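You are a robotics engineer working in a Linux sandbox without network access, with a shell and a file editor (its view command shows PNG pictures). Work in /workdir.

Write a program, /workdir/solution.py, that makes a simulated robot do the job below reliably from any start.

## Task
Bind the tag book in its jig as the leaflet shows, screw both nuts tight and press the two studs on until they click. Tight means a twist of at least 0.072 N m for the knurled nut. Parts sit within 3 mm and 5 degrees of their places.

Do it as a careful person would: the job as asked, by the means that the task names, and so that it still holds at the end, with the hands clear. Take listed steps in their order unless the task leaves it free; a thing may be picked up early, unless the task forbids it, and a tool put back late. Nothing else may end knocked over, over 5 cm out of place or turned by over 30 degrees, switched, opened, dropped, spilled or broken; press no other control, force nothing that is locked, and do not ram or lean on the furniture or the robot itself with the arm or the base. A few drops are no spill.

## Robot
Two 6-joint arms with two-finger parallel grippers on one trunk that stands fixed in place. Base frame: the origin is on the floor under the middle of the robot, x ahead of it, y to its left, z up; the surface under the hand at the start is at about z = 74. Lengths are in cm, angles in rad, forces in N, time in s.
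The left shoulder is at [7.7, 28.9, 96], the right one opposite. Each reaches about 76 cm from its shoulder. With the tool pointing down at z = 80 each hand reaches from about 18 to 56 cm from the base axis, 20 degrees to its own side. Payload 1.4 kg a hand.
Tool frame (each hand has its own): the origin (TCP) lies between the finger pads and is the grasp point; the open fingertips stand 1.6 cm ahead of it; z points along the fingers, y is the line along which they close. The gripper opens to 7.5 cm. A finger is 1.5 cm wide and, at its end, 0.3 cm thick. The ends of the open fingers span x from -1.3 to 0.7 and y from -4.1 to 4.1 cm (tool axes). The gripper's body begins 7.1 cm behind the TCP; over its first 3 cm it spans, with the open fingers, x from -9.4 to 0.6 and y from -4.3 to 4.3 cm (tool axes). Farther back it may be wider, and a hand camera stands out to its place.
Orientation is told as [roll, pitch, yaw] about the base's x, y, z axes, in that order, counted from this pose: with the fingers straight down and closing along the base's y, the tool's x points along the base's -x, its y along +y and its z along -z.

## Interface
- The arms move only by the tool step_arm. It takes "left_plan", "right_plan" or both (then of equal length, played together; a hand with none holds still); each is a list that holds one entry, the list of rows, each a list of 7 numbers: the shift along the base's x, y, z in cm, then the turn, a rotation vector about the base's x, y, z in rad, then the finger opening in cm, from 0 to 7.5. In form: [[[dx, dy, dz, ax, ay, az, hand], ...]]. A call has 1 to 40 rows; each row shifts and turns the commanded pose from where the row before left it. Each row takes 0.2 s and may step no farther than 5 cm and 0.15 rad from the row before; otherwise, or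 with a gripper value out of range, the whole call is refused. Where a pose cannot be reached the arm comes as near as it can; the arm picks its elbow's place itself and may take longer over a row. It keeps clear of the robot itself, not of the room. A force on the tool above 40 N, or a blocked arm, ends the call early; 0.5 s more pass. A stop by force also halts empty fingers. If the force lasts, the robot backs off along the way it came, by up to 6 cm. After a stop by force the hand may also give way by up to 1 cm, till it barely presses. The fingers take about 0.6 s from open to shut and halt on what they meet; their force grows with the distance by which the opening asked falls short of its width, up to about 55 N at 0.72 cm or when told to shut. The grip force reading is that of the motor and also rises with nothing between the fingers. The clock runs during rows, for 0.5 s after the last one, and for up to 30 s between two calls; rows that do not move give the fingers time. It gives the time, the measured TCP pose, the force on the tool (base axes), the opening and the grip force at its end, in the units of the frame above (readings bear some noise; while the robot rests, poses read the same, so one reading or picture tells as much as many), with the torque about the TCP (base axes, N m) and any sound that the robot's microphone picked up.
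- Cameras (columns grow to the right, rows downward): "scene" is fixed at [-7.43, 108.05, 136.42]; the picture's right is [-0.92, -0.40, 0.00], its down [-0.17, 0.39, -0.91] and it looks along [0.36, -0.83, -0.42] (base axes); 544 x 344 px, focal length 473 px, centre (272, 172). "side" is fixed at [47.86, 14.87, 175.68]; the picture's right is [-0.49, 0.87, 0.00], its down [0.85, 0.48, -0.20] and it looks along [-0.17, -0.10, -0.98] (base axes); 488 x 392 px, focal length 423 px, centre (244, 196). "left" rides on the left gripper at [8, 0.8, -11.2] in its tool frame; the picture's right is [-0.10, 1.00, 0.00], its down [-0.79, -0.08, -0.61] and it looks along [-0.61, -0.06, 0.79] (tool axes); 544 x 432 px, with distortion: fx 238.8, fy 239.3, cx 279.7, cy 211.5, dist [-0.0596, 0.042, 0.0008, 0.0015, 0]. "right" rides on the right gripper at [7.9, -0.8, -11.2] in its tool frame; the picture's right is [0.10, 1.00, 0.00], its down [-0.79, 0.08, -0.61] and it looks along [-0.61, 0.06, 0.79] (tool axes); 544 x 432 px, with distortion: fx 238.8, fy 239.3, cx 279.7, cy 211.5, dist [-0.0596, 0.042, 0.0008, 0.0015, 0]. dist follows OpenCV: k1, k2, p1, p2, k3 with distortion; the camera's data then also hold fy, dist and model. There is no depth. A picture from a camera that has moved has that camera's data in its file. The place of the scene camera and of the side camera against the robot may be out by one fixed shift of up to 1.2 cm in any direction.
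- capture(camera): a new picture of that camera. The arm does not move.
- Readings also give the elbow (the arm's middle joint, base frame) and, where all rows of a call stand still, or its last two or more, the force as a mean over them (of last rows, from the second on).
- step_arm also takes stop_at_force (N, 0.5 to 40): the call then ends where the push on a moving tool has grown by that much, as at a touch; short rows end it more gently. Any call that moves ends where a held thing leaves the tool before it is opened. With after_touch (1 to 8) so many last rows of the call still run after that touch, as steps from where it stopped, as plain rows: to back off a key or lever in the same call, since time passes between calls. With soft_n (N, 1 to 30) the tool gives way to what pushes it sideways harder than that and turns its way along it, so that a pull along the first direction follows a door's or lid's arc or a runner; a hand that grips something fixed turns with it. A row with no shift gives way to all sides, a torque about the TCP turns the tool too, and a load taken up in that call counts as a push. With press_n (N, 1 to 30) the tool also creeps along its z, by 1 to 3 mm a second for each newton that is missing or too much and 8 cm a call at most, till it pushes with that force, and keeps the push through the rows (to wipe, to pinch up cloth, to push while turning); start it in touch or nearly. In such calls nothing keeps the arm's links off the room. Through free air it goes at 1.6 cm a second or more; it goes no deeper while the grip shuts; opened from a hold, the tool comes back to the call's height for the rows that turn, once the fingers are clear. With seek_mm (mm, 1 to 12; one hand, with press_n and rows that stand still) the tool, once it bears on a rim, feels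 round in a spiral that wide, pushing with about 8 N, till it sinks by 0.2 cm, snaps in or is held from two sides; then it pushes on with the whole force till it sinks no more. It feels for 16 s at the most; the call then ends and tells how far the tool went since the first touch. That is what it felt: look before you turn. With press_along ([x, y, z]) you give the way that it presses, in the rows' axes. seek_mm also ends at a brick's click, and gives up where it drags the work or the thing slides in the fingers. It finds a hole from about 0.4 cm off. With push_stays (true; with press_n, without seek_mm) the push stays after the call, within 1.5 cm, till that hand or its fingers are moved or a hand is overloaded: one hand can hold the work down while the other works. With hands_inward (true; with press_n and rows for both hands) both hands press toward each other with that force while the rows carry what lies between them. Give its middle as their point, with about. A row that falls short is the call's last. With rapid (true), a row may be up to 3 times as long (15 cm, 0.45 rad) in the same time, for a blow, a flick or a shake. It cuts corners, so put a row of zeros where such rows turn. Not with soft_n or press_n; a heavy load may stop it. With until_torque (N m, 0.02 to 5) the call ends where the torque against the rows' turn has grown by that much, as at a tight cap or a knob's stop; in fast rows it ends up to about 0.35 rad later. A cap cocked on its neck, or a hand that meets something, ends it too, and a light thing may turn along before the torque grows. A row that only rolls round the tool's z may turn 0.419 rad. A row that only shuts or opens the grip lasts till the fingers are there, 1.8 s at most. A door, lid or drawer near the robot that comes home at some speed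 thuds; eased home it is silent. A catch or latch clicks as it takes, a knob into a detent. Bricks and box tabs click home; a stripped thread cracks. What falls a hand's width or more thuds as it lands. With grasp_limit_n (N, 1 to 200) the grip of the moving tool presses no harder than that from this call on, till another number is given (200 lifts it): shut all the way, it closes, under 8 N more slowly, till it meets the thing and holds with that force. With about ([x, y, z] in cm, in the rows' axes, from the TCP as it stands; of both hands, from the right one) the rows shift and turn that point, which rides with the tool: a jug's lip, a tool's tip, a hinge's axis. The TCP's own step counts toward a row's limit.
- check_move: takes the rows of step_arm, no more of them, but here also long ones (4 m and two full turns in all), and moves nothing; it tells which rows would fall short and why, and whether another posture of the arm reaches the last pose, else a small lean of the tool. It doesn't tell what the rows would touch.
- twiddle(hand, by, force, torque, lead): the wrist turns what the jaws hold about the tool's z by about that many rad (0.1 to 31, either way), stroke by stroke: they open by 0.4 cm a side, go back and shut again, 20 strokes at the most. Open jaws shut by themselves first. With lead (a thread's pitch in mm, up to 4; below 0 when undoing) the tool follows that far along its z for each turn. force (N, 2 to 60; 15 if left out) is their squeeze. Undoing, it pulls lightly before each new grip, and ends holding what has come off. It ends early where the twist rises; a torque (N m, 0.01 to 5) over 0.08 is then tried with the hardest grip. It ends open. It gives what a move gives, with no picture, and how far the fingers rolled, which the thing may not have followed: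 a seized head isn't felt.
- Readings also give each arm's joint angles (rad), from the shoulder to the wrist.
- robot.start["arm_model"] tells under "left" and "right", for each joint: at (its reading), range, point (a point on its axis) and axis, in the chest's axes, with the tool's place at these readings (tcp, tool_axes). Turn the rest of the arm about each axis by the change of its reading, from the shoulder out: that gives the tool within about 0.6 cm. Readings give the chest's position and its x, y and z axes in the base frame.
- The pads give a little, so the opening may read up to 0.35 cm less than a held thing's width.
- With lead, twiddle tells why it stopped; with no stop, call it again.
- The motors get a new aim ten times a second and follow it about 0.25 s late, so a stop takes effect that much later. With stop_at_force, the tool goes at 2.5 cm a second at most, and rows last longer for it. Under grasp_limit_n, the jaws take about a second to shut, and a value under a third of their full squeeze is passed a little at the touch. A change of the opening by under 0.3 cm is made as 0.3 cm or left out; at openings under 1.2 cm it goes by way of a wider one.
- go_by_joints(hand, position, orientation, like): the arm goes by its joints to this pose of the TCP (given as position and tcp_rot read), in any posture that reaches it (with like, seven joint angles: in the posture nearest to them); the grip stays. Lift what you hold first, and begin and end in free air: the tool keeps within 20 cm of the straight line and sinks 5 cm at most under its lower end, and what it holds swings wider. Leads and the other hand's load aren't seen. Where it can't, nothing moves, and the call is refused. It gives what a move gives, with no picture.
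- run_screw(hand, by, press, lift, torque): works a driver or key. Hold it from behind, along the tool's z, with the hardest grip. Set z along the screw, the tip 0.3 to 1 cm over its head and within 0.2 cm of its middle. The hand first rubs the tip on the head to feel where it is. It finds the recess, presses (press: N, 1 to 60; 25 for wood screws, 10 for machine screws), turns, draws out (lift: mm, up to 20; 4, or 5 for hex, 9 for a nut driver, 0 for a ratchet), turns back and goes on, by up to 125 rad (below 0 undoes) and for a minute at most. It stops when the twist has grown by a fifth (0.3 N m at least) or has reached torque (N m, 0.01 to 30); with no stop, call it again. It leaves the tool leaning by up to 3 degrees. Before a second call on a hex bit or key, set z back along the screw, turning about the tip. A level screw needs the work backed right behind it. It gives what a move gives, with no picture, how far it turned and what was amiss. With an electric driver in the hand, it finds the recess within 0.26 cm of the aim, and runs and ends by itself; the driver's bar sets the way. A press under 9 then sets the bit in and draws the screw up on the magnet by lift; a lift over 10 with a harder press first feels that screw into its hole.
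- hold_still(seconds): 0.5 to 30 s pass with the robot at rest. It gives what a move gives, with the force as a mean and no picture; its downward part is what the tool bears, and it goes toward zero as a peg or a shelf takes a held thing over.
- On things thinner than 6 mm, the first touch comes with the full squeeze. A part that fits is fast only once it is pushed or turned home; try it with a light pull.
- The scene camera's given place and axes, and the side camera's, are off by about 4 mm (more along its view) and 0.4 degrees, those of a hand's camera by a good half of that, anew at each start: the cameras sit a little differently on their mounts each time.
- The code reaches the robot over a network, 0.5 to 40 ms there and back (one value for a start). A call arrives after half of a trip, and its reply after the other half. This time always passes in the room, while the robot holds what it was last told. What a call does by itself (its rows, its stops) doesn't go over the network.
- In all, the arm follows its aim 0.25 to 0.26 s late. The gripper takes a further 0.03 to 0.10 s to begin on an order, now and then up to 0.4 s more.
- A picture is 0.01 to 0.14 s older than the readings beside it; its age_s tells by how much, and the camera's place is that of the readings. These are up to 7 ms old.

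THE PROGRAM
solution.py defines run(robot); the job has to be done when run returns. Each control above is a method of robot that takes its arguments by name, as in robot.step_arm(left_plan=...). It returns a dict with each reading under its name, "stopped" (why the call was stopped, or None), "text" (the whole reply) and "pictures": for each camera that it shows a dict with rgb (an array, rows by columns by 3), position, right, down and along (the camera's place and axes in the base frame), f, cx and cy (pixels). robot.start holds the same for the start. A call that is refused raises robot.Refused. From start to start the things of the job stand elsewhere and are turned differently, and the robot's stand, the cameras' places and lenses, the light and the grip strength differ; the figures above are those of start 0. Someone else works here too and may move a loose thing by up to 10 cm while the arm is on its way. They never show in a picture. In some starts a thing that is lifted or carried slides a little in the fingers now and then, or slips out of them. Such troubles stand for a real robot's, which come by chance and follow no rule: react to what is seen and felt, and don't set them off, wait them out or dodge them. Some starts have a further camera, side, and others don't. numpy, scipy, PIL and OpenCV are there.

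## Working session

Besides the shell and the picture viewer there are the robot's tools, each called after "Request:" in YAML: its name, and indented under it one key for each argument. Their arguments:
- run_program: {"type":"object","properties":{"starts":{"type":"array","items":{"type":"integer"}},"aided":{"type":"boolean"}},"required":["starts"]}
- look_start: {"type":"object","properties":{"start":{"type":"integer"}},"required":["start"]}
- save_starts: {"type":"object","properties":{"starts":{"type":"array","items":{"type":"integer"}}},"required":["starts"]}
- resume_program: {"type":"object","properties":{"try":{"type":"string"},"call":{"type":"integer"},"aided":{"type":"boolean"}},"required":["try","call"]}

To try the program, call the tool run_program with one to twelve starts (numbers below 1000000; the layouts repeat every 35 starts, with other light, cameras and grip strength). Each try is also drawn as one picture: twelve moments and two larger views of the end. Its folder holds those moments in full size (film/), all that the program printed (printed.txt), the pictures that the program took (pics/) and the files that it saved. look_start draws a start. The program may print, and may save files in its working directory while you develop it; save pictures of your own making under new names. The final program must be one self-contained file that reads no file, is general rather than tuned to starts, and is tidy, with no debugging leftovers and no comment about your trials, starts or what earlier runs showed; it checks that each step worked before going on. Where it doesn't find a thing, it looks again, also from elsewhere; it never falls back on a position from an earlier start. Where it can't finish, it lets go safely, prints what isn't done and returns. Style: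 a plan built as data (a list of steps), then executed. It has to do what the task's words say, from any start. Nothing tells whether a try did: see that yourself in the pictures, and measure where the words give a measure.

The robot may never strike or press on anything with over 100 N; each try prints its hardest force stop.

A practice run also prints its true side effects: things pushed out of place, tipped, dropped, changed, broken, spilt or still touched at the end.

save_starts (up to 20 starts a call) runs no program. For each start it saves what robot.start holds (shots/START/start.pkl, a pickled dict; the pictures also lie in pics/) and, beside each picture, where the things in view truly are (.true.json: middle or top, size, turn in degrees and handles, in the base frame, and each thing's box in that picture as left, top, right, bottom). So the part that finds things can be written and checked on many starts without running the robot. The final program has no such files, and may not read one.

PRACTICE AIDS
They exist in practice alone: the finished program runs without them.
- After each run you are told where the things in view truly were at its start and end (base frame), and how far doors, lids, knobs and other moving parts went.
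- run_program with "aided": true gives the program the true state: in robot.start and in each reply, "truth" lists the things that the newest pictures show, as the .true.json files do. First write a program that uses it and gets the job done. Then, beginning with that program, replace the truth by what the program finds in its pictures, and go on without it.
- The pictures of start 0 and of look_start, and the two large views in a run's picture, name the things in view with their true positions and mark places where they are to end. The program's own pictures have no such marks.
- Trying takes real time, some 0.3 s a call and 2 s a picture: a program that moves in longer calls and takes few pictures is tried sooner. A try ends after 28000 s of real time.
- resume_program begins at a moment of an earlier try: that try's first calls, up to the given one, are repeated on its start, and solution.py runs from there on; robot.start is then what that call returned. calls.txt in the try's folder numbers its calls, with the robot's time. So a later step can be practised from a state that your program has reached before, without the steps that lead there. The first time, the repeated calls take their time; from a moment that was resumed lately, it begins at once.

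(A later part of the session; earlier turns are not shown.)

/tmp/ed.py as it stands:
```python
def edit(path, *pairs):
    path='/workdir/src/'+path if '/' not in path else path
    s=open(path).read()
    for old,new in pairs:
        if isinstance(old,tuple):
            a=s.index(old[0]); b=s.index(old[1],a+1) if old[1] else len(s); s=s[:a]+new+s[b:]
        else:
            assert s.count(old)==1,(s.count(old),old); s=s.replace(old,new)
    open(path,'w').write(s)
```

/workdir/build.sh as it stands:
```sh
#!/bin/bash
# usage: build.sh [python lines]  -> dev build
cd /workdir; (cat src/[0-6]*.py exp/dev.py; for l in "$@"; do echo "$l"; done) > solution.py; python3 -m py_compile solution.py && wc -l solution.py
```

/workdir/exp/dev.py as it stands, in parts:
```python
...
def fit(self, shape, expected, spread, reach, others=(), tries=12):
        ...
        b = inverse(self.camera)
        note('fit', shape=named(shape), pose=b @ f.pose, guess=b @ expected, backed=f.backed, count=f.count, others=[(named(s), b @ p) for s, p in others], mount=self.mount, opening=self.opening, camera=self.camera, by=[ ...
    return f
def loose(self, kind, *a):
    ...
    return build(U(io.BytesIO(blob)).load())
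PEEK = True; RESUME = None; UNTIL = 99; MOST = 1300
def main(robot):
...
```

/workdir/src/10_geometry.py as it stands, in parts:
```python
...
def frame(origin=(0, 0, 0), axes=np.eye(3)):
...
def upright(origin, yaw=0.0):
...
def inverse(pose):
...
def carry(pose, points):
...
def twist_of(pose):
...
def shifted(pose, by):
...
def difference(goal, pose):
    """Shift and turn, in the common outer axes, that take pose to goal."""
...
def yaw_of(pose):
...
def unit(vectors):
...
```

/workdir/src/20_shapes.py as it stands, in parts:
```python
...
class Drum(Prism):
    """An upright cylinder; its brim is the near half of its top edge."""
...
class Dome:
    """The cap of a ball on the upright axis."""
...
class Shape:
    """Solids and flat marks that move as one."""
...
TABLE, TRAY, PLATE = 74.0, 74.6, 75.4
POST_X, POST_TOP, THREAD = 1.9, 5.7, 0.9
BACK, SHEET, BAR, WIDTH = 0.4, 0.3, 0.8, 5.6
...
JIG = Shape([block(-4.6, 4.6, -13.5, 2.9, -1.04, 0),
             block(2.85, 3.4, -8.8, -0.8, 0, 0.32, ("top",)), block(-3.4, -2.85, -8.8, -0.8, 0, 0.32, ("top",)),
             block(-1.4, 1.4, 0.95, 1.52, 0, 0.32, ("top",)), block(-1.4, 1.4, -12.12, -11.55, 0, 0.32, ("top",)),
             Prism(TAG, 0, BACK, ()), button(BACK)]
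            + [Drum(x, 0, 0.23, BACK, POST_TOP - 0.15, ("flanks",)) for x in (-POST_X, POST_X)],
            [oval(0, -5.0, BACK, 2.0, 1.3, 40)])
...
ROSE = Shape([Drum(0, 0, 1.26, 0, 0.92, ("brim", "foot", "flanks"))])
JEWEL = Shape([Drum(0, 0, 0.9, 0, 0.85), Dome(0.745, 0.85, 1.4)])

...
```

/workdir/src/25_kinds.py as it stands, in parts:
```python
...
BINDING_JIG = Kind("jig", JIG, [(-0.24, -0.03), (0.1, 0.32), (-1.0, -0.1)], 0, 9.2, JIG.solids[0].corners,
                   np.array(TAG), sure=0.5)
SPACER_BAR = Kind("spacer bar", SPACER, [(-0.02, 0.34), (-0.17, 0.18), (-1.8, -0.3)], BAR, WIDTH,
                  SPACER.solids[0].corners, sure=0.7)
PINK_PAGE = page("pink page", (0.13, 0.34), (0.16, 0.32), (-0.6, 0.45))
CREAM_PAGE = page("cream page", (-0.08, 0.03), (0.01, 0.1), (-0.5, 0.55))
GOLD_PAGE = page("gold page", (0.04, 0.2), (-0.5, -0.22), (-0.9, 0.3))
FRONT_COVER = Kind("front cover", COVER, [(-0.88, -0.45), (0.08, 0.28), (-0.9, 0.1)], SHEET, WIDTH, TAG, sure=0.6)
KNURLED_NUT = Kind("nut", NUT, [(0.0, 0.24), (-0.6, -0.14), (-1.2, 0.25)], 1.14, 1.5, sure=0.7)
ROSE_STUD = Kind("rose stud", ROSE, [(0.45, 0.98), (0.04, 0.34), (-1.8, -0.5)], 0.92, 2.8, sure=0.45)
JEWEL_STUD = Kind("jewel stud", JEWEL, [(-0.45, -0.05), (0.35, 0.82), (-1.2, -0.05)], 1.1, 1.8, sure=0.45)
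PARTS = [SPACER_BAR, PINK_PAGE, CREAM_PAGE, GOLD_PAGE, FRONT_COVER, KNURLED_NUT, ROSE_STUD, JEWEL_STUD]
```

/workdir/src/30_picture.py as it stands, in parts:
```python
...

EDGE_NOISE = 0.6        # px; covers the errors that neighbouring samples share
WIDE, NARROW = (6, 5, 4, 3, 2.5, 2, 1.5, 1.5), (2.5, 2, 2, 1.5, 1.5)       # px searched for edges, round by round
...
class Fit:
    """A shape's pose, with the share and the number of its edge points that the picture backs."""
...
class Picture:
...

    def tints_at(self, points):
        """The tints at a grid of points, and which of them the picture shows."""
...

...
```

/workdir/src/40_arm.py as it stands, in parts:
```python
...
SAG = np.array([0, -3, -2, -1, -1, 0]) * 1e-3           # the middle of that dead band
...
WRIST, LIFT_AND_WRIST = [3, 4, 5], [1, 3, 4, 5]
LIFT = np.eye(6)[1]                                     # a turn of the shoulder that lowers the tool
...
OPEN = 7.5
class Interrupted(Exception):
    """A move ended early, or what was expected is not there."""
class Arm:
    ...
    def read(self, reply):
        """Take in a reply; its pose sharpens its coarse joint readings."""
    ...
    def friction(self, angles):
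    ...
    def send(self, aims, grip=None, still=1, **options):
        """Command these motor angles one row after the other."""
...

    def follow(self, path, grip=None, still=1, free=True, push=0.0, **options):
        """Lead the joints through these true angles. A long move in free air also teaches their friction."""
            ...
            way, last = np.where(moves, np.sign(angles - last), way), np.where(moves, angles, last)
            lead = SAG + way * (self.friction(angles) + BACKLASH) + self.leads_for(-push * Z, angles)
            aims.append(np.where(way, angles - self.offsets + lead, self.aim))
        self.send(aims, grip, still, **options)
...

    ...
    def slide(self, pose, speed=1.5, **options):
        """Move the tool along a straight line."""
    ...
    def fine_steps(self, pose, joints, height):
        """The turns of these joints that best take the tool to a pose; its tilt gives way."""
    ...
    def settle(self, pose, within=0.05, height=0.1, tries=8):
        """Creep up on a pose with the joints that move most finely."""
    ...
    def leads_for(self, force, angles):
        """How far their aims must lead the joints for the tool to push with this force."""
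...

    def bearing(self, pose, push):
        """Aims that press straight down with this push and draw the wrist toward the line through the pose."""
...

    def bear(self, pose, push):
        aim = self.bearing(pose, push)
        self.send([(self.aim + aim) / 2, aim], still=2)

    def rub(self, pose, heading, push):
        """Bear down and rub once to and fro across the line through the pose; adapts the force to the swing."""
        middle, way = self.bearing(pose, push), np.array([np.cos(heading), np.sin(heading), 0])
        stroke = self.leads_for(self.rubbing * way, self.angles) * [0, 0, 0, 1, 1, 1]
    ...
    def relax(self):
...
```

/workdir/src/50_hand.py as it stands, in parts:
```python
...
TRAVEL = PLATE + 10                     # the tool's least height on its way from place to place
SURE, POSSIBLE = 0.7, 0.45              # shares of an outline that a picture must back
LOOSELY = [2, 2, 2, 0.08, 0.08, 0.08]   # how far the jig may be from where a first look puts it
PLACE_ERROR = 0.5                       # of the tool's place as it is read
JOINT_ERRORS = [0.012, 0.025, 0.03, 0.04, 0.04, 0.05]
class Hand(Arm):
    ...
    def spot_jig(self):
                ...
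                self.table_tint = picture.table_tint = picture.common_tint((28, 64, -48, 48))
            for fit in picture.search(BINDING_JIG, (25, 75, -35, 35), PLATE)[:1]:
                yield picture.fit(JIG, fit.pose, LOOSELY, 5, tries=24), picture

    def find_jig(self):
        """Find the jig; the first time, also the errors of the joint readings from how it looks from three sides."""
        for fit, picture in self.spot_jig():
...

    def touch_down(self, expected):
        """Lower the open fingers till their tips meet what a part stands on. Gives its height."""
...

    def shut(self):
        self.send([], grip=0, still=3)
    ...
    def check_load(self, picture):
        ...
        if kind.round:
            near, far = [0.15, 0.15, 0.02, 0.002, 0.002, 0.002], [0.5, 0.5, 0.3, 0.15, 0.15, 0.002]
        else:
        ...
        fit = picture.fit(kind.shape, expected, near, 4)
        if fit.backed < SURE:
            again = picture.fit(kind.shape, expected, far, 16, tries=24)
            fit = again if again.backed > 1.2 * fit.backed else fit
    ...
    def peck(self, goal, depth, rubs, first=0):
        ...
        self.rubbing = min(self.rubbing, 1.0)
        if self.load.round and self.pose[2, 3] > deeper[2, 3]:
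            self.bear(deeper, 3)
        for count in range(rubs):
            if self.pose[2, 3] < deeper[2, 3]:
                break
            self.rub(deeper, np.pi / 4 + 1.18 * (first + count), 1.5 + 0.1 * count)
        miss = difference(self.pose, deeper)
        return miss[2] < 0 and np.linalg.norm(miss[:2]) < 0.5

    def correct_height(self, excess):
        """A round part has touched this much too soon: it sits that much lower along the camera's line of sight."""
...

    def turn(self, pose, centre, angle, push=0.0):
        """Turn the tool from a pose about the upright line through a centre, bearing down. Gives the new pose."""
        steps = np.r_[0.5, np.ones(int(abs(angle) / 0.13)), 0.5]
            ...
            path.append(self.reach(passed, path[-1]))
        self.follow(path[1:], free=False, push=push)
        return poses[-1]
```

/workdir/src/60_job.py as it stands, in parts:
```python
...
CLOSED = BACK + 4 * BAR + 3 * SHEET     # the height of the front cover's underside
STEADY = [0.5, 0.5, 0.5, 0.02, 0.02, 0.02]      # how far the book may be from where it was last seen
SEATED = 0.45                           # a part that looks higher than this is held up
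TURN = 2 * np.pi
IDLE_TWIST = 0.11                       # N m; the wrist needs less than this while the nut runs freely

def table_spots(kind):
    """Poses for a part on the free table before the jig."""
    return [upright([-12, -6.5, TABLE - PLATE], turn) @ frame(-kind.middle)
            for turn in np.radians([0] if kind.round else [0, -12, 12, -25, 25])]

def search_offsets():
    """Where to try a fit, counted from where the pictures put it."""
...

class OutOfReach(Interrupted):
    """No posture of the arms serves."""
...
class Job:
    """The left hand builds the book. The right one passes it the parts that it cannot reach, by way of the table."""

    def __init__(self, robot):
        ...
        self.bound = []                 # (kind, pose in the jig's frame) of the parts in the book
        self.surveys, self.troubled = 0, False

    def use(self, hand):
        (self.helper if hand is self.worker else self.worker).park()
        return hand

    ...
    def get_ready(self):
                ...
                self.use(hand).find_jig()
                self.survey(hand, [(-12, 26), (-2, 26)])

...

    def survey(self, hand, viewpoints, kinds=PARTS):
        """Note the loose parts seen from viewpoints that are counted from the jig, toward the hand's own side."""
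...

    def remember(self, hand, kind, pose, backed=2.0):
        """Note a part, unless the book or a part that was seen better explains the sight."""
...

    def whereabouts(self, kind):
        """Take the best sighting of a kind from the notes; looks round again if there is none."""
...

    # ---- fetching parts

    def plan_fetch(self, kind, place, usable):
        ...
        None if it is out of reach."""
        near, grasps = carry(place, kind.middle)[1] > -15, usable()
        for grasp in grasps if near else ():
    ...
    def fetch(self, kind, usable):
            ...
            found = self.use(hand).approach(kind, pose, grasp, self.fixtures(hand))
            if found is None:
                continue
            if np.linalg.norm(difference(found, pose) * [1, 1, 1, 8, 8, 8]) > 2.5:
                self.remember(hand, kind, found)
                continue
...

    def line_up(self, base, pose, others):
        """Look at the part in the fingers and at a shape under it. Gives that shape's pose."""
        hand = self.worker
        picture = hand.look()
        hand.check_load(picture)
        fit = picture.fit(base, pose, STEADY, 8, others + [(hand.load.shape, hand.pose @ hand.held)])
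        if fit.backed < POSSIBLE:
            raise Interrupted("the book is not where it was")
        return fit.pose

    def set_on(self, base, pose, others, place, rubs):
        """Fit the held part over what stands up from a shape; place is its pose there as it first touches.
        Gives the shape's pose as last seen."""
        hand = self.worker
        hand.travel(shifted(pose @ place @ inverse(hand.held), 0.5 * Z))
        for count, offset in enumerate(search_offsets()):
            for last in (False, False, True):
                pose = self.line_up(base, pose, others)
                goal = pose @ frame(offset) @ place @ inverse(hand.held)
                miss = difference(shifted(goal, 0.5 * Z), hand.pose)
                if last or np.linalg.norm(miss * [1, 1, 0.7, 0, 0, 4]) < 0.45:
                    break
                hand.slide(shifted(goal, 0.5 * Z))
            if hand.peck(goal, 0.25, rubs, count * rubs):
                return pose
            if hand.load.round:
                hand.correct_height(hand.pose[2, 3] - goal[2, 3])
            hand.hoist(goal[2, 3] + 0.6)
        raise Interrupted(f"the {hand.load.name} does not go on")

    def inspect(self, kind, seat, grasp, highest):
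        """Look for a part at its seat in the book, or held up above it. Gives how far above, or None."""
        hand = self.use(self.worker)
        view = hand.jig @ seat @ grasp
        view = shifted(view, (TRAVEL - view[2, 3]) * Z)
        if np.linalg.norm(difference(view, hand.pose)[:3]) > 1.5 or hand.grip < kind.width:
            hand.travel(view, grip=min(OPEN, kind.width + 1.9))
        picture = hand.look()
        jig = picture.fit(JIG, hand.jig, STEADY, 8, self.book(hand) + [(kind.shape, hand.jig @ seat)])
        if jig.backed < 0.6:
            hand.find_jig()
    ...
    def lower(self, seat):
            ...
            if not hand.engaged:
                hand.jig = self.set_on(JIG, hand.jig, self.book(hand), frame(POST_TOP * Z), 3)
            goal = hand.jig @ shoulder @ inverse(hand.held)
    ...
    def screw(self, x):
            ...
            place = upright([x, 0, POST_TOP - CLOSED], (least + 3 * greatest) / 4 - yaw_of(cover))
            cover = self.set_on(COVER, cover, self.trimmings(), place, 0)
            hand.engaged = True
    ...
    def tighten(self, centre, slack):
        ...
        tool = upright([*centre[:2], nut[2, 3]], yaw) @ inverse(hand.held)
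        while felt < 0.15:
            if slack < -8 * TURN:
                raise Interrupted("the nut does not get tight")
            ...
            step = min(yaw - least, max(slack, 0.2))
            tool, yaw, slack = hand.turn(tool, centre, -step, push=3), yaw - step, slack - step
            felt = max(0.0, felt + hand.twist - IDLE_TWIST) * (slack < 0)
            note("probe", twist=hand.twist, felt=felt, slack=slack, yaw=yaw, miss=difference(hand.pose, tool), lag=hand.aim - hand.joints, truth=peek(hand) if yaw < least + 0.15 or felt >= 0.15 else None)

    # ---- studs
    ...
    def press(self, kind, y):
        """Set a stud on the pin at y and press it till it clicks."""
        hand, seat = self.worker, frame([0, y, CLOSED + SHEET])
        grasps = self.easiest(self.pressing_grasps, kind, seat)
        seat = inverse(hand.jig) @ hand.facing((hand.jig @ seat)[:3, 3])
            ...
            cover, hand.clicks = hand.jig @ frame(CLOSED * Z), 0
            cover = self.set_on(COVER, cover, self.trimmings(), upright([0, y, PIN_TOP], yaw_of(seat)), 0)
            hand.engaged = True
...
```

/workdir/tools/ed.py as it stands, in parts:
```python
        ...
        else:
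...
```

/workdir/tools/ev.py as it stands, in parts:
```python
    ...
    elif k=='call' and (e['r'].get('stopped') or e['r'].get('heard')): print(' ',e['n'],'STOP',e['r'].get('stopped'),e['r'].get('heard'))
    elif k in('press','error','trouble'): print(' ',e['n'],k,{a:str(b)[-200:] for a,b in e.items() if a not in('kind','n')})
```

```bash
cd /workdir; cp -r src old/src029; cd tools; python3 - <<'E'
from ed import edit
edit('20_shapes.py',("JEWEL = Shape([Drum(0, 0, 0.9, 0, 0.85), Dome(0.745, 0.85, 1.4)])","JEWEL = Shape([Drum(0, 0, 0.9, 0, 0.81, (\"foot\", \"flanks\")), Dome(0.745, 0.81, 1.45)])"))
edit('25_kinds.py',
("[(-0.02, 0.34), (-0.17, 0.18), (-1.8, -0.3)]","[(-0.02, 0.34), (-0.17, 0.26), (-2.1, -0.3)]"),
("(0.16, 0.32), (-0.6, 0.45))","(0.16, 0.32), (-0.7, 0.45))"),
("(0.01, 0.1), (-0.5, 0.55))","(0.01, 0.1), (-0.6, 0.55))"),
("(-0.5, -0.22), (-0.9, 0.3))","(-0.5, -0.22), (-1.0, 0.3))"),
("(0.08, 0.28), (-0.9, 0.1)]","(0.08, 0.28), (-1.3, 0.1)]"),
("(-0.6, -0.14), (-1.2, 0.25)]","(-0.65, -0.14), (-1.5, 0.25)]"),
("(0.04, 0.34), (-1.8, -0.5)]","(0.04, 0.34), (-2.1, -0.5)]"),
("(0.35, 0.82), (-1.2, -0.05)]","(0.35, 0.85), (-1.8, -0.05)]"))
edit('40_arm.py',
("    def follow(self, path, grip=None, still=1, free=True, push=0.0, **options):","    def follow(self, path, grip=None, still=1, free=True, force=np.zeros(3), **options):"),
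("self.leads_for(-push * Z, angles)\n            aims","self.leads_for(force, angles)\n            aims"),
(("    def bearing(self, pose, push):","        self.send([(self.aim + aim) / 2, aim], still=2)"),'''    def bearing(self, pose, force):
        """Aims that press down with this force and draw the wrist toward the upright line through the pose."""
        lead = SAG + LIFT * self.friction(self.angles) + self.leads_for(force, self.angles)
        return self.joints + lead + self.fine_steps(pose, WRIST, 0)

    def bear(self, pose, force):
        aim = self.bearing(pose, force)
'''),
("self.bearing(pose, push), np.array","self.bearing(pose, -push * Z), np.array"))
edit('50_hand.py',
('''            for fit in picture.search(BINDING_JIG, (25, 75, -35, 35), PLATE)[:1]:
                yield picture.fit(JIG, fit.pose, LOOSELY, 5, tries=24), picture
''','''            for fit in picture.search(BINDING_JIG, (25, 75, -35, 35), PLATE)[:1]:
                flipped = self.home is not None and fit.pose[:3, 0] @ self.home[:3, 0] < 0
                pose = fit.pose @ upright(2 * BINDING_JIG.middle, np.pi) if flipped else fit.pose
                yield picture.fit(JIG, pose, LOOSELY, 5, tries=24), picture
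'''),
(("    def touch_down(self, expected):","    def shut(self):"),'''    def straddle(self, goal):
        """Bring the open fingers down to a pose."""
        above = shifted(goal, 0.7 * Z)
        self.slide(above)
        self.settle(above, 0.15, 0.3, 4)
        self.take_aim(goal, 0.07, 4)
        self.hoist(goal[2, 3])

    def gauge(self, kind, pose, others):
        """Set the fingertips on what a small part stands on, so that a picture tells how far off it is."""
        for depth in (0.5, 1.0, 1.5):
            self.hoist(self.pose[2, 3] - fingertip(self.pose) + pose[2, 3] - depth)
            if fingertip(self.pose) > pose[2, 3] - depth + 0.3:
                break
        pose = shifted(pose, (fingertip(self.pose) - pose[2, 3]) * Z)
        return self.look().fit(kind.shape, pose, [0.3, 0.3, 0.035, *LEVEL], 10, others).pose

    def take_hold(self, kind, pose, grasp, others):
        for slack in (0, 0, 0.1, 0.2):
            self.straddle(pose @ grasp)
            spread = [0.3, 0.3, 0.3, *(LEVEL if kind.round else (0.01, 0.01, 0.03))]
            if kind.round and not self.engaged:
                pose, spread = self.gauge(kind, pose, others), [0.02, 0.1, 0.1, *LEVEL]
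                self.relax()
                self.settle(pose @ grasp, 0.1, 0.07, 5)
            fit = self.look().fit(kind.shape, pose, spread, 8, others)
            pose, miss = fit.pose, difference(self.pose, fit.pose @ grasp)
            if fit.backed < POSSIBLE:
                break
            if np.linalg.norm(miss[:2]) < 0.28 + slack and -0.25 - slack < miss[2] < (0.2 if kind.round else 0.48):
                self.load, self.grasp, self.source, self.held = kind, grasp, pose, inverse(self.pose) @ pose
                self.held[1, 3] = 0
                return self.shut()
        raise Interrupted(f"the {kind.name} is not between the fingers")

'''),
("            near, far = [0.15, 0.15, 0.02, 0.002, 0.002, 0.002], [0.5, 0.5, 0.3, 0.15, 0.15, 0.002]","            near, far = [0.01, 0.1, 0.15, *LEVEL], [0.3, 0.3, 0.5, 0.1, 0.2, 0.002]"),
("        if fit.backed < SURE:\n            again","        if fit.backed < (0.55 if kind.round else SURE):\n            again"),
("PLACE_ERROR = 0.5 ","LEVEL = [0.002] * 3                     # how far a round part may be turned from upright\nPLACE_ERROR = 0.5 "),
('''        if self.load.round and self.pose[2, 3] > deeper[2, 3]:
            self.bear(deeper, 3)
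        for count in range(rubs):
            if self.pose[2, 3] < deeper[2, 3]:
                break
            self.rub(deeper, np.pi / 4 + 1.18 * (first + count), 1.5 + 0.1 * count)
''','''        if self.load.round and self.pose[2, 3] > deeper[2, 3]:
            self.bear(deeper, -3 * Z)
        for count in range(rubs):
            if self.pose[2, 3] < deeper[2, 3]:
                break
            self.rub(deeper, np.pi / 4 + 1.18 * (first + count), 3 if self.load.round else 1.5 + 0.1 * count)
'''),
(("    def correct_height(self, excess):","    def turn("),""),
("    def turn(self, pose, centre, angle, push=0.0):\n        \"\"\"Turn the tool from a pose about the upright line through a centre, bearing down. Gives the new pose.\"\"\"",
 "    def turn(self, pose, centre, angle, **options):\n        \"\"\"Turn the tool from a pose about the upright line through a centre. Gives the new pose.\"\"\""),
("self.follow(path[1:], free=False, push=push)","self.follow(path[1:], free=False, **options)"))
edit('60_job.py',
(("def search_offsets():","class OutOfReach"),'''def search_offsets(kind):
    """Where to try a fit, counted from where the pictures put it; they are least sure along the line of sight."""
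    if kind.round:
        offsets = [(-0.17, 0), (0.17, 0), (0, 0), (-0.33, 0), (0.33, 0), (0, 0.17), (0, -0.17)]
    else:
        offsets = [(0, 0)] + [(radius * np.sin(angle), radius * np.cos(angle)) for radius, count in ((0.11, 4), (0.2, 6))
                              for angle in TURN * np.arange(count) / count]
    return [frame([x, y, 0]) for x, y in [(0, 0)] * 2 + offsets]


'''),
("IDLE_TWIST = 0.11 ","""RELAY = np.array([-12, -6.5, TABLE - PLATE])    # where one hand lays a part down for the other, in the jig's frame
VIEWPOINTS = [(-12, 26, -10), (-2, 26, -10), (-12, 0, -10), (-12, 0, 20), (-12, 20, 20), (-12, 34, 5), (-2, 0, -10),
              (-2, 16, -10)]            # ahead of the jig, toward the hand's own side, and the tool's tilt
IDLE_TWIST = 0.11 """),
("upright([-12, -6.5, TABLE - PLATE], turn)","upright(RELAY, turn)"),
('''    """The left hand builds the book. The right one passes it the parts that it cannot reach, by way of the table."""''',
 '''    """One hand works at the book. The other passes it the parts that it cannot reach, by way of the table."""'''),
("        self.surveys, self.troubled = 0, False","        self.hunts, self.troubled = 0, False"),
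("                self.survey(hand, [(-12, 26), (-2, 26)])","                for viewpoint in VIEWPOINTS[:2]:\n                    self.survey(hand, *viewpoint, PARTS)"),
(("    def survey(self","    def remember("),'''    def survey(self, hand, ahead, aside, tilt, kinds):
        """Note the loose parts seen from a viewpoint."""
        x, y = carry(hand.home, BINDING_JIG.middle)[:2]
        self.use(hand).stand_at([x + ahead, y + aside * hand.outward, 96], 0, tilt)
        picture, area = hand.look(), (x - 30, x + 16, hand.pose[1, 3] - 28, hand.pose[1, 3] + 28)
        for kind in kinds:
            for fit in picture.search(kind, area, TRAY + 0.4 * (kind.height == SHEET), self.fixtures(hand)):
                self.remember(hand, kind, fit.pose, fit.backed)

'''),
(("    def whereabouts(self","    # ---- fetching parts"),'''    def sightings(self, kind):
        return [seen for seen in self.loose if seen.kind is kind]

    def hunt(self, kind, first):
        """Look round, with this hand first and each time from other places, till one more part of a kind is noted."""
        known, shift, self.hunts = len(self.sightings(kind)), (0, 3, -3)[self.hunts % 3], self.hunts + 1
        for hand in (first, self.other(first)):
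            for ahead, aside, tilt in VIEWPOINTS:
                self.survey(hand, ahead + shift, aside + shift, tilt, [kind])
                if len(self.sightings(kind)) > known:
                    return

    def whereabouts(self, kind):
        """Take a sighting from the notes: the best one, but first one that is in the way of passing parts over."""
        for _ in range(2):
            if not self.sightings(kind):
                self.hunt(kind, self.worker)
        if not self.sightings(kind):
            raise Interrupted(f"no {kind.name} is to be seen")
        best = max(self.sightings(kind),
                   key=lambda seen: seen.backed + (np.linalg.norm(carry(seen.pose, kind.middle) - RELAY) < 12))
        self.loose.remove(best)
        return best.pose

'''),
('''    def use(self, hand):
        (self.helper if hand is self.worker else self.worker).park()
''','''    def other(self, hand):
        return self.helper if hand is self.worker else self.worker

    def use(self, hand):
        self.other(hand).park()
'''),
("        near, grasps = carry(place, kind.middle)[1] > -15, usable()","        near, grasps = (carry(place, kind.middle) - BINDING_JIG.middle)[1] * self.worker.outward > -10, usable()"),
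("            if found is None:\n                continue\n","            if found is None:\n                self.hunt(kind, hand)\n                continue\n"),
(("    def line_up(self","    def inspect("),'''    def line_up(self, base, pose, others):
        """Look at the part in the fingers and at a shape under it. Gives that shape's pose."""
        hand = self.worker
        picture = hand.look()
        hand.check_load(picture)
        others = others + [(hand.load.shape, hand.pose @ hand.held)]
        fit = picture.fit(base, pose, STEADY, 8, others)
        if fit.backed < SURE:
            fit = max(fit, picture.fit(base, pose, 2 * np.array(STEADY), 16, others, tries=40), key=lambda fit: fit.backed)
        if fit.backed < 0.55:
            raise Interrupted("the book is not where it was")
        return fit.pose

    def hover(self, base, pose, others, place):
        """Bring the held part just over a place on a shape. Gives the shape's pose, and the tool's for that place."""
        hand = self.worker
        for last in (False, False, False, True):
            pose = self.line_up(base, pose, others)
            goal = pose @ place @ inverse(hand.held)
            if last or np.linalg.norm(difference(shifted(goal, 0.5 * Z), hand.pose) * [1, 1, 0.7, 6, 6, 4]) < 0.48:
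                return pose, goal
            hand.slide(shifted(goal, 0.5 * Z))

    def set_on(self, base, pose, others, place):
        """Fit the held part over what stands up from a shape; place is its pose there as it first touches.
        Gives the shape's pose as last seen."""
        hand = self.worker
        goal = pose @ place @ inverse(hand.held)
        hand.travel(shifted(goal, (TRAVEL - goal[2, 3]) * Z))
        for count, offset in enumerate(search_offsets(hand.load)):
            pose, goal = self.hover(base, pose, others, place @ offset)
            entered = hand.peck(goal, 0.3 if hand.load.round else 0.25, 3, 3 * count)
            if hand.load.round:
                x, y, z = (inverse(self.line_up(base, pose, others) @ place) @ hand.pose @ hand.held)[:3, 3]
                entered = -0.55 < z < -0.17 and np.hypot(x, y) < 0.45
                note("sits", at=np.array([x, y, z]), entered=entered)
            if entered:
                return pose
            hand.hoist(goal[2, 3] + 0.6)
        raise Interrupted(f"the {hand.load.name} does not go on")

'''),
(("        view = hand.jig @ seat @ grasp\n","        picture = hand.look()\n        jig = picture.fit"),'''        view = hand.jig @ seat @ grasp
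        view = shifted(view, (TRAVEL - view[2, 3]) * Z)
        if kind.round:
            hand.stand_at(carry(hand.jig @ seat, [-3, 0, 7]), np.degrees(yaw_of(hand.jig @ seat)), -15)
        elif np.linalg.norm(difference(view, hand.pose)[:3]) > 1.5 or hand.grip < kind.width:
            hand.travel(view, grip=OPEN)
'''),
("        jig = picture.fit(JIG, hand.jig, STEADY, 8, self.book(hand) + [(kind.shape, hand.jig @ seat)])\n        if jig.backed < 0.6:",
 "        jig = picture.refit(JIG, hand.jig, STEADY, self.book(hand) + [(kind.shape, hand.jig @ seat)])\n        if jig.backed < 0.6:"),
('''        others = others + [(hand.load.shape, hand.pose @ hand.held)]
        fit = picture.fit(base, pose, STEADY, 8, others)
        if fit.backed < SURE:
            fit = max(fit, picture.fit(base, pose, 2 * np.array(STEADY), 16, others, tries=40), key=lambda fit: fit.backed)
''','''        fit = picture.refit(base, pose, STEADY, others + [(hand.load.shape, hand.pose @ hand.held)])
'''),
("frame(POST_TOP * Z), 3)","frame(POST_TOP * Z))"),
("self.trimmings(), place, 0)","self.trimmings(), place)"),
("yaw_of(seat)), 0)","yaw_of(seat)))"),
('''            tool, yaw, slack = hand.turn(tool, centre, -step, push=3), yaw - step, slack - step
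''','''            force = -3 * Z if slack > 0 else steadying
            tool, yaw, slack = hand.turn(tool, centre, -step, force=force), yaw - step, slack - step
'''),
("        while felt < 0.15:\n","        steadying = 7 * unit(carry(hand.jig, [0, -1.5, 0]) - centre - Z)         # holds the book down in its jig\n        while felt < 0.15:\n"),
("truth=peek(hand) if yaw < least + 0.15 or felt >= 0.15 else None)\n","truth=peek(hand) if yaw < least + 0.15 and slack < 7 or felt >= 0.15 else None)\n        hand.turn(tool, centre, 0.06, force=steadying)\n"),
('''        hand, seat = self.worker, frame([0, y, CLOSED + SHEET])
        grasps = self.easiest(self.pressing''','''        seat = frame([0, y, CLOSED + SHEET])
        self.worker, self.helper = sorted((self.worker, self.helper),
                                          key=lambda hand: np.linalg.norm((hand.home @ seat)[:3, 3] - hand.points[0]))
        hand = self.worker
        grasps = self.easiest(self.pressing'''),
('''        hand = self.worker
        for push in range(6, 37, 3):
            if not hand.clicks:
                hand.bear(goal, push)
''','''        """Push harder and harder till the stud clicks; a slant toward the fingers' own line spares the wrist."""
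        hand = self.worker
        for push in (6, 11, 15, 18, 21, 24):
            if not hand.clicks:
                hand.bear(goal, push * (0.35 * goal[:3, 2] * [1, 1, 0] - Z))
'''))
edit('30_picture.py',
("    def tints_at(self",'''    def refit(self, shape, expected, spread, others):
        """Fit a shape that should be close to its expected pose; in doubt, look farther and longer."""
        fit = self.fit(shape, expected, spread, 8, others)
        if fit.backed > SURE:
            return fit
        return max(fit, self.fit(shape, expected, 1.5 * np.array(spread), 16, others, 40), key=lambda fit: fit.backed)

    def tints_at(self'''),
("EDGE_NOISE = 0.6 ","SURE, POSSIBLE = 0.7, 0.45      # shares of an outline that a picture must back\nEDGE_NOISE = 0.6 "))
edit('50_hand.py',("SURE, POSSIBLE = 0.7, 0.45              # shares of an outline that a picture must back\n",""))
E
cat mock.py; grep -n "line_up\|by\[" ev.py sm.py | head
```

```text
from lib import *
import time
# ideal robot and ideal pictures: catches code errors and reach gaps. mock.py first_step runs...
def note(k,**d):
    if k=='trouble': print('   trouble',d)
def peek(h): return None
import lib; lib.note,lib.peek=note,peek
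class Mock:
    class Refused(Exception): pass
    def __init__(s,job): s.job,s.n,s.rows,s.start=job,0,0,{}; s.cmd={h.side:h.forward(h.aim) for h in (job.worker,job.helper)}; s.q={h.side:h.aim for h in (job.worker,job.helper)}; s.o={'left':7.5,'right':7.5}
    def step_arm(s,**kw):
        s.n+=1; r={'stopped':None,'heard':'snap'}
        for h in (s.job.worker,s.job.helper):
            rows=kw.get(h.side+'_plan',[[]])[0]; assert len(rows)<=40; s.rows+=len(rows)
            for w in rows:
                assert np.isfinite(w).all() and 0<=w[6]<=7.5 and np.linalg.norm(w[:3])<=5 and np.linalg.norm(w[3:6])<=.15
                s.cmd[h.side]=frame(s.cmd[h.side][:3,3]+w[:3],rotation(w[3:6])@s.cmd[h.side][:3,:3]); s.o[h.side]=max(w[6],h.load.width-.1 if h.load else 0)
            if rows:
                a=h.aim-SAG; f=h.friction(h.angles); s.q[h.side]=np.clip(s.q[h.side],a-f*.9,a+f*.9)
                if np.linalg.norm(difference(s.cmd[h.side],h.forward(h.aim)))>.02: print('drift',h.side)
                if (h.aim<h.limits[0]+[0,0,.05,0,0,0]).any() or (h.aim>h.limits[1]).any(): print('limit',h.side,h.aim)
            p=h.forward(s.q[h.side]); q=np.zeros(7); q[MOVING]=s.q[h.side]
            r.update({h.side+'_position':p[:3,3]-h.shift,h.side+'_tcp_rot':Rotation.from_matrix(p[:3,:3]@DOWN).as_euler('xyz'),h.side+'_joint angles':q,h.side+'_opening':s.o[h.side],h.side+'_ft_torque':[0,0,.2]})
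        return r
class Pic:
    def __init__(s,h): s.camera=h.pose@h.mount; h.robot.n+=1
    def fit(s,shape,e,*a,**k): return Fit(e,backed=.95)
    def fit_loose(s,kind,e,*a,**k): return Fit(e,backed=.95)
    def search(s,*a,**k): return []
    def resembles(s,*a): return True
Hand.look=lambda h: Pic(h)
Hand.touch_down=lambda h,e: e
if __name__=='__main__':
  for r in sys.argv[2:]:
    j=state(r,1); m=Mock(j); j.worker.robot=j.helper.robot=m; out=[]; t0=time.process_time()
    new=Job.__new__(Job)
    L=log(r); T={(t['name'],tuple(t['centre'])):t for e in L if e['kind'] in('start','call') and e['n']<27 for t in e['r'].get('truth',[])}
    j.loose=[s for s in j.loose if s.backed>.76 and not s.kind.round]; jt=[t for t in T.values() if t['name']=='back cover'][0]['centre']
    for t in T.values():
        for K in (KNURLED_NUT,ROSE_STUD,JEWEL_STUD):
            if K.name.split()[0] in t['name'].split(): j.loose.append(Sighting(K,frame([t['centre'][0]-jt[0],t['centre'][1]-jt[1]-5.3,TRAY-PLATE]),.9))
    for h in (j.worker,j.helper): h.rubbing=.8; h.strain=0; h.limits[0,2]=STRAIGHT_ELBOW
    for k,(text,action,*args) in enumerate(PLAN):
        if k==0: continue
        if k<int(sys.argv[1]): j.bound.append((args[0],frame((BACK+sum(o.height for o,_ in j.bound))*Z))); continue
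        n=m.n; ok=j.attempt(text,action,args); out.append('%d%s'%(m.n-n,'' if ok else '!'))
        if not ok: break
    print(r,out,'rows',m.rows,'cpu %d'%(time.process_time()-t0))
```

```bash
cd /workdir/tools; sed -i 's/push \* (0.35 \* goal/push * (0.45 * goal/' ../src/60_job.py; python3 - <<'E'
s=open('mock.py').read()
s=s.replace("    def search(s","    def refit(s,shape,e,*a,**k): return Fit(e,backed=.95)\n    def search(s")
s=s.replace("Hand.touch_down=lambda h,e: e","Hand.gauge=lambda h,k,p,o: p\n_p=Hand.peck\ndef peck(h,goal,*a): r=_p(h,goal,*a); h.hoist(goal[2,3]-.35); return r\nHand.peck=peck; Job.hunts=0")
s=s.replace("out.append('%d%s'%(m.n-n,'' if ok else '!'))","out.append('%d%s%s'%(m.n-n,j.worker.side[0],'' if ok else '!'))")
open('mock.py','w').write(s)
s=open('../exp/dev.py').read()
s=s.replace("for fr in traceback.extract_stack()[-5:-1] if fr.name[0] != '<' and fr.name != 'loose']","for fr in traceback.extract_stack()[-6:-1] if fr.name[0] != '<' and fr.name not in ('loose', 'refit')]")
s=s.replace("PEEK = True;","Job.hunts = 0\nPEEK = True;")
open('../exp/dev.py','w').write(s)
s=open('ev.py').read()
s=s.replace("    elif k in('press'","    elif k=='sits': print(' ',e['n'],'SITS',(e['at']*10).round(1),e['entered'])\n    elif k=='trouble': print(' ',e['n'],'TROUBLE',e['text'][:120])\n    elif k=='press': print(' ',e['n'],'press',e['push'],e['heard'],(e['miss']*U).round())\n    elif k in('press'")
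open('ev.py','w').write(s)
E
python3 mock.py 1 029:79 029:62 029:54 029:48 024:51 024:53 024:6 024:2 024:67 024:44 2>&1 | cut -c1-200 | tail -30
```

```text
029:79 ['48l', '26l', '26l', '47l', '26l', '26l', '47l', '46l', '165l', '168l', '48r', '27r', '6r'] rows 4440 cpu 6
029:62 ['28l', '28l', '28l', '46l', '48l', '26l', '46l', '45l', '165l', '169l', '48r', '29r', '6r'] rows 4458 cpu 5
029:54 ['47l', '26l', '46l', '47l', '27l', '26l', '26l', '46l', '101l', '123l', '28l', '49l', '6l'] rows 4007 cpu 5
029:48 ['49l', '26l', '26l', '49l', '27l', '27l', '50l', '47l', '98l', '112l', '24l', '28r', '6r'] rows 3885 cpu 5
drift right
024:51 ['26l', '26l', '27l', '46l', '48l', '27l', '47l', '45l', '142l', '151l', '48r', '28r', '6r'] rows 4294 cpu 5
024:53 ['46l', '26l', '26l', '47l', '27l', '26l', '46l', '45l', '166l', '168l', '48r', '28r', '6r'] rows 4389 cpu 6
While trying to thread the fourth spacer bar: no spacer bar is to be seen
   trouble {'text': 'no spacer bar is to be seen'}
024:6 ['26l', '26l', '46l', '47l', '46l', '26l', '79l', '45l', '145l', '124l', '29l', '51l', '6l'] rows 4459 cpu 7
024:2 ['26l', '26l', '26l', '47l', '46l', '27l', '46l', '45l', '164l', '167l', '28l', '30r', '6r'] rows 4365 cpu 10
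024:67 ['46l', '26l', '47l', '48l', '26l', '27l', '27l', '46l', '99l', '121l', '44r', '25r', '6r'] rows 3960 cpu 5
While trying to thread the fourth spacer bar: no spacer bar is to be seen
   trouble {'text': 'no spacer bar is to be seen'}
024:44 ['26l', '26l', '47l', '47l', '26l', '27l', '79l', '46l', '166l', '167l', '48r', '27r', '6r'] rows 4560 cpu 8
```

```bash
cd /workdir/tools; cat > n17.py <<'E'
from lib import *
import time
np.set_printoptions(precision=1)
# refit logged fits with the present code: n17.py run n:SHAPE ...
run=sys.argv[1]; L=log(run); pics=pictures(run,L); ims=[]
for a in sys.argv[2:]:
    n,S=a.split(':'); e=[e for e in L if e['kind']=='fit' and e['n']==int(n) and e['shape']==S][0]
    P=load(pics[e['n']],e['mount'],e['opening']); t=time.time()
    f=P.refit(globals()[S],e['guess'],STEADY,[(globals()[a],b) for a,b in e['others']])
    print(n,S,'%.2f -> %.2f'%(e['backed'],f.backed),twist_of(inverse(e['guess'])@f.pose)*[10,10,10,1e3,1e3,1e3],'%.1fs'%(time.time()-t))
    ims.append(showfit(pics,dict(e,pose=f.pose,backed=f.backed),1.5,150))
grid(ims,3,'../v/a.png')
E
python3 n17.py 029:79 407:COVER 409:COVER 437:JIG
```

```text
407 COVER 0.56 -> 0.88 [-11.3   4.1  -1.2  -1.5  -2.8  -1.8] 0.9s
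409 COVER 0.53 -> 0.54 [  0.9   0.5  -0.2  -5.3  -0.2 -14.7] 0.7s
437 JIG 0.55 -> 0.59 [  4.3   2.4  -1.5  17.5 -21.3  17.3] 1.5s
```

View /workdir/v/a.png

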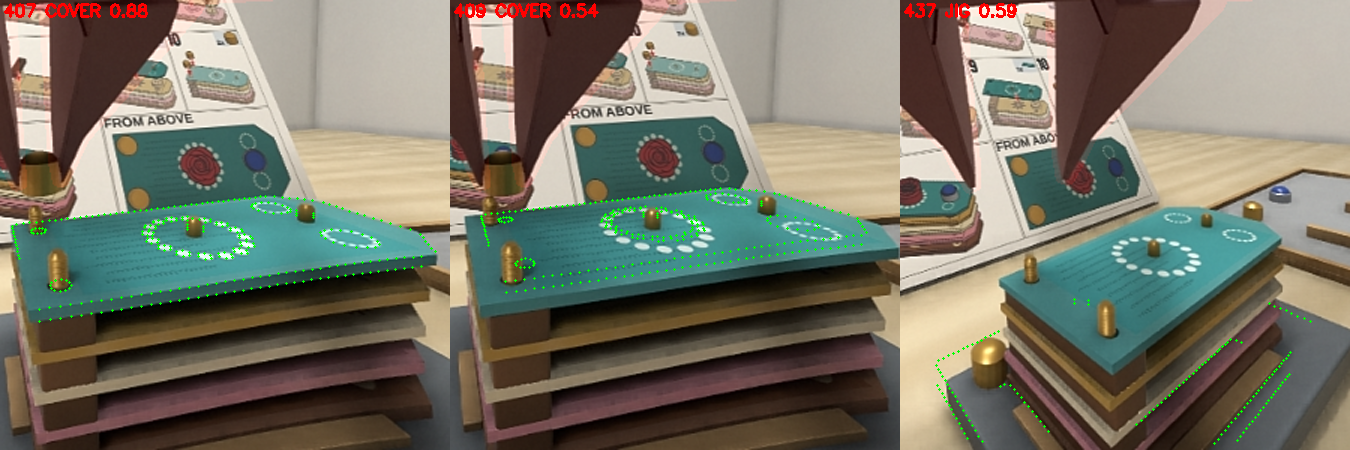

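```bash
cd /workdir/tools; python3 - <<'E'
from ed import edit
edit('30_picture.py',(("    def refit(","    def tints_at("),'''    def refit(self, shape, expected, others):
        """Fit a shape that should be close to its expected pose; in doubt, look farther and longer."""
        fit = self.fit(shape, expected, [0.5] * 3 + [0.02] * 3, 8, others)
        if fit.backed > SURE:
            return fit
        again = self.fit(shape, expected, [1.4] * 3 + [0.03] * 3, 18, others, tries=48)
        return again if again.backed > fit.backed else fit

'''))
edit('60_job.py',("refit(base, pose, STEADY, ","refit(base, pose, "),("refit(JIG, hand.jig, STEADY, ","refit(JIG, hand.jig, "),
("STEADY = [0.5, 0.5, 0.5, 0.02, 0.02, 0.02]      # how far the book may be from where it was last seen\n","CERTAIN = 0.62                          # the share of the book's outline that a picture must back\n"),
("fit.backed < 0.55:","fit.backed < CERTAIN:"),("jig.backed < 0.6:","jig.backed < CERTAIN:"))
from lib import *
import collections
D=collections.defaultdict(list)
for d in sorted(glob.glob('/workdir/runs/029_start*')):
    for e in log(d.split('/')[-1].replace('_start',':')):
        if e['kind']=='fit' and e['shape'] in('JIG','COVER') and e['by'][-1] in('line_up','inspect'): D[e['shape'],e['by'][-1]].append(round(float(e['backed']),2))
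for k,v in D.items(): print(k,len(v),sorted(v)[:12],np.median(v))
E
sed -i "s/e\['guess'\],STEADY,/e['guess'],/" n17.py; python3 n17.py 029:79 407:COVER 409:COVER 437:JIG; cd ..; ./build.sh "RESUME=('029_start79',9)"
```

```text
('JIG', 'line_up') 46 [0.82, 0.82, 0.83, 0.84, 0.84, 0.85, 0.87, 0.88, 0.9, 0.9, 0.9, 0.91] 0.945
('JIG', 'inspect') 63 [0.55, 0.71, 0.72, 0.73, 0.73, 0.83, 0.84, 0.85, 0.86, 0.87, 0.88, 0.89] 0.96
('COVER', 'inspect') 22 [0.2, 0.22, 0.3, 0.3, 0.3, 0.31, 0.32, 0.33, 0.34, 0.35, 0.54, 0.57] 0.5549999999999999
('COVER', 'line_up') 60 [0.53, 0.56, 0.7, 0.78, 0.78, 0.78, 0.78, 0.79, 0.79, 0.79, 0.8, 0.8] 0.84
407 COVER 0.56 -> 0.87 [-12.    4.9  -0.9  -1.2   0.5  -1.2] 0.8s
409 COVER 0.53 -> 0.90 [-12.8   7.2   3.6   7.8 -36.4  13.5] 0.8s
437 JIG 0.55 -> 0.56 [ 3.8  1.9 -2.3 -9.1 22.6  4.2] 1.4s
1619 solution.py
```

Request:
resume_program:
  try: "029_start79"
  call: 380
  aided: true

```text
start 79: the program ran to its end; ended at 1989 s after 820 calls; force stops 0; side effects: none; picture: runs/033_start79/film.png
truly, at the start (base frame, cm): spacer bar middle [55.6, 27.1, 75.0], turned -91.0 degrees; pink page middle [56.3, 15.9, 76.0], turned -87.0 degrees; spacer bar middle [46.2, -38.5, 75.0], turned -93.0 degrees; cream page middle [46.6, -27.3, 76.0], turned -92.0 degrees; spacer bar middle [46.4, 26.6, 75.0], turned -85.0 degrees; gold page middle [47.1, 15.4, 76.0], turned -87.0 degrees; spacer bar middle [55.4, -38.8, 75.0], turned -87.0 degrees; teal front cover middle [55.8, -27.6, 75.9], turned -92.0 degrees; knurled nut middle [62.4, 13.3, 75.3], turned -87.0 degrees; knurled nut middle [61.9, -24.9, 75.3], turned -92.0 degrees; red rose stud middle [62.7, 19.8, 75.6], turned -87.0 degrees; blue jewel stud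 middle [62.2, -31.4, 75.3], turned -92.0 degrees; page tray middle [53.0, 19.7, 74.7], turned -87.0 degrees; cover tray middle [52.7, -31.5, 74.7], turned -92.0 degrees
truly, at the end (base frame, cm): spacer bar middle [57.0, 1.4, 77.3], turned -89.0 degrees; pink page middle [57.0, -3.9, 77.1], turned -89.0 degrees; spacer bar middle [57.0, 1.4, 79.5], turned 91.0 degrees; cream page middle [57.0, -3.9, 78.2], turned -89.0 degrees; spacer bar middle [57.0, 1.4, 78.4], turned -89.0 degrees; gold page middle [57.1, -3.9, 79.3], turned -89.0 degrees; spacer bar middle [57.0, 1.4, 76.2], turned -90.0 degrees; teal front cover middle [57.2, -3.9, 80.3], turned -89.0 degrees; knurled nut middle [58.9, 1.4, 80.9], turned -108.0 degrees; knurled nut middle [55.1, 1.4, 80.9], turned 137.0 degrees; red rose stud middle [57.1, -3.6, 81.2], turned -122.0 degrees; blue jewel stud middle [57.2, -7.9, 80.9], turned -66.0 degrees; cover tray middle [52.7, -31.5, 74.7], turned -92.0 degrees; page tray middle [53.0, 19.7, 74.7], turned -87.0 degrees; back cover middle [57.0, -3.9, 78.2], turned -90.0 degrees; binding jig middle [57.0, -3.9, 74.8], turned -90.0 degrees
While trying to screw the far nut tight: the nut does not go on
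While trying to screw the far nut tight: the nut does not go on
done 820
3682 s
```

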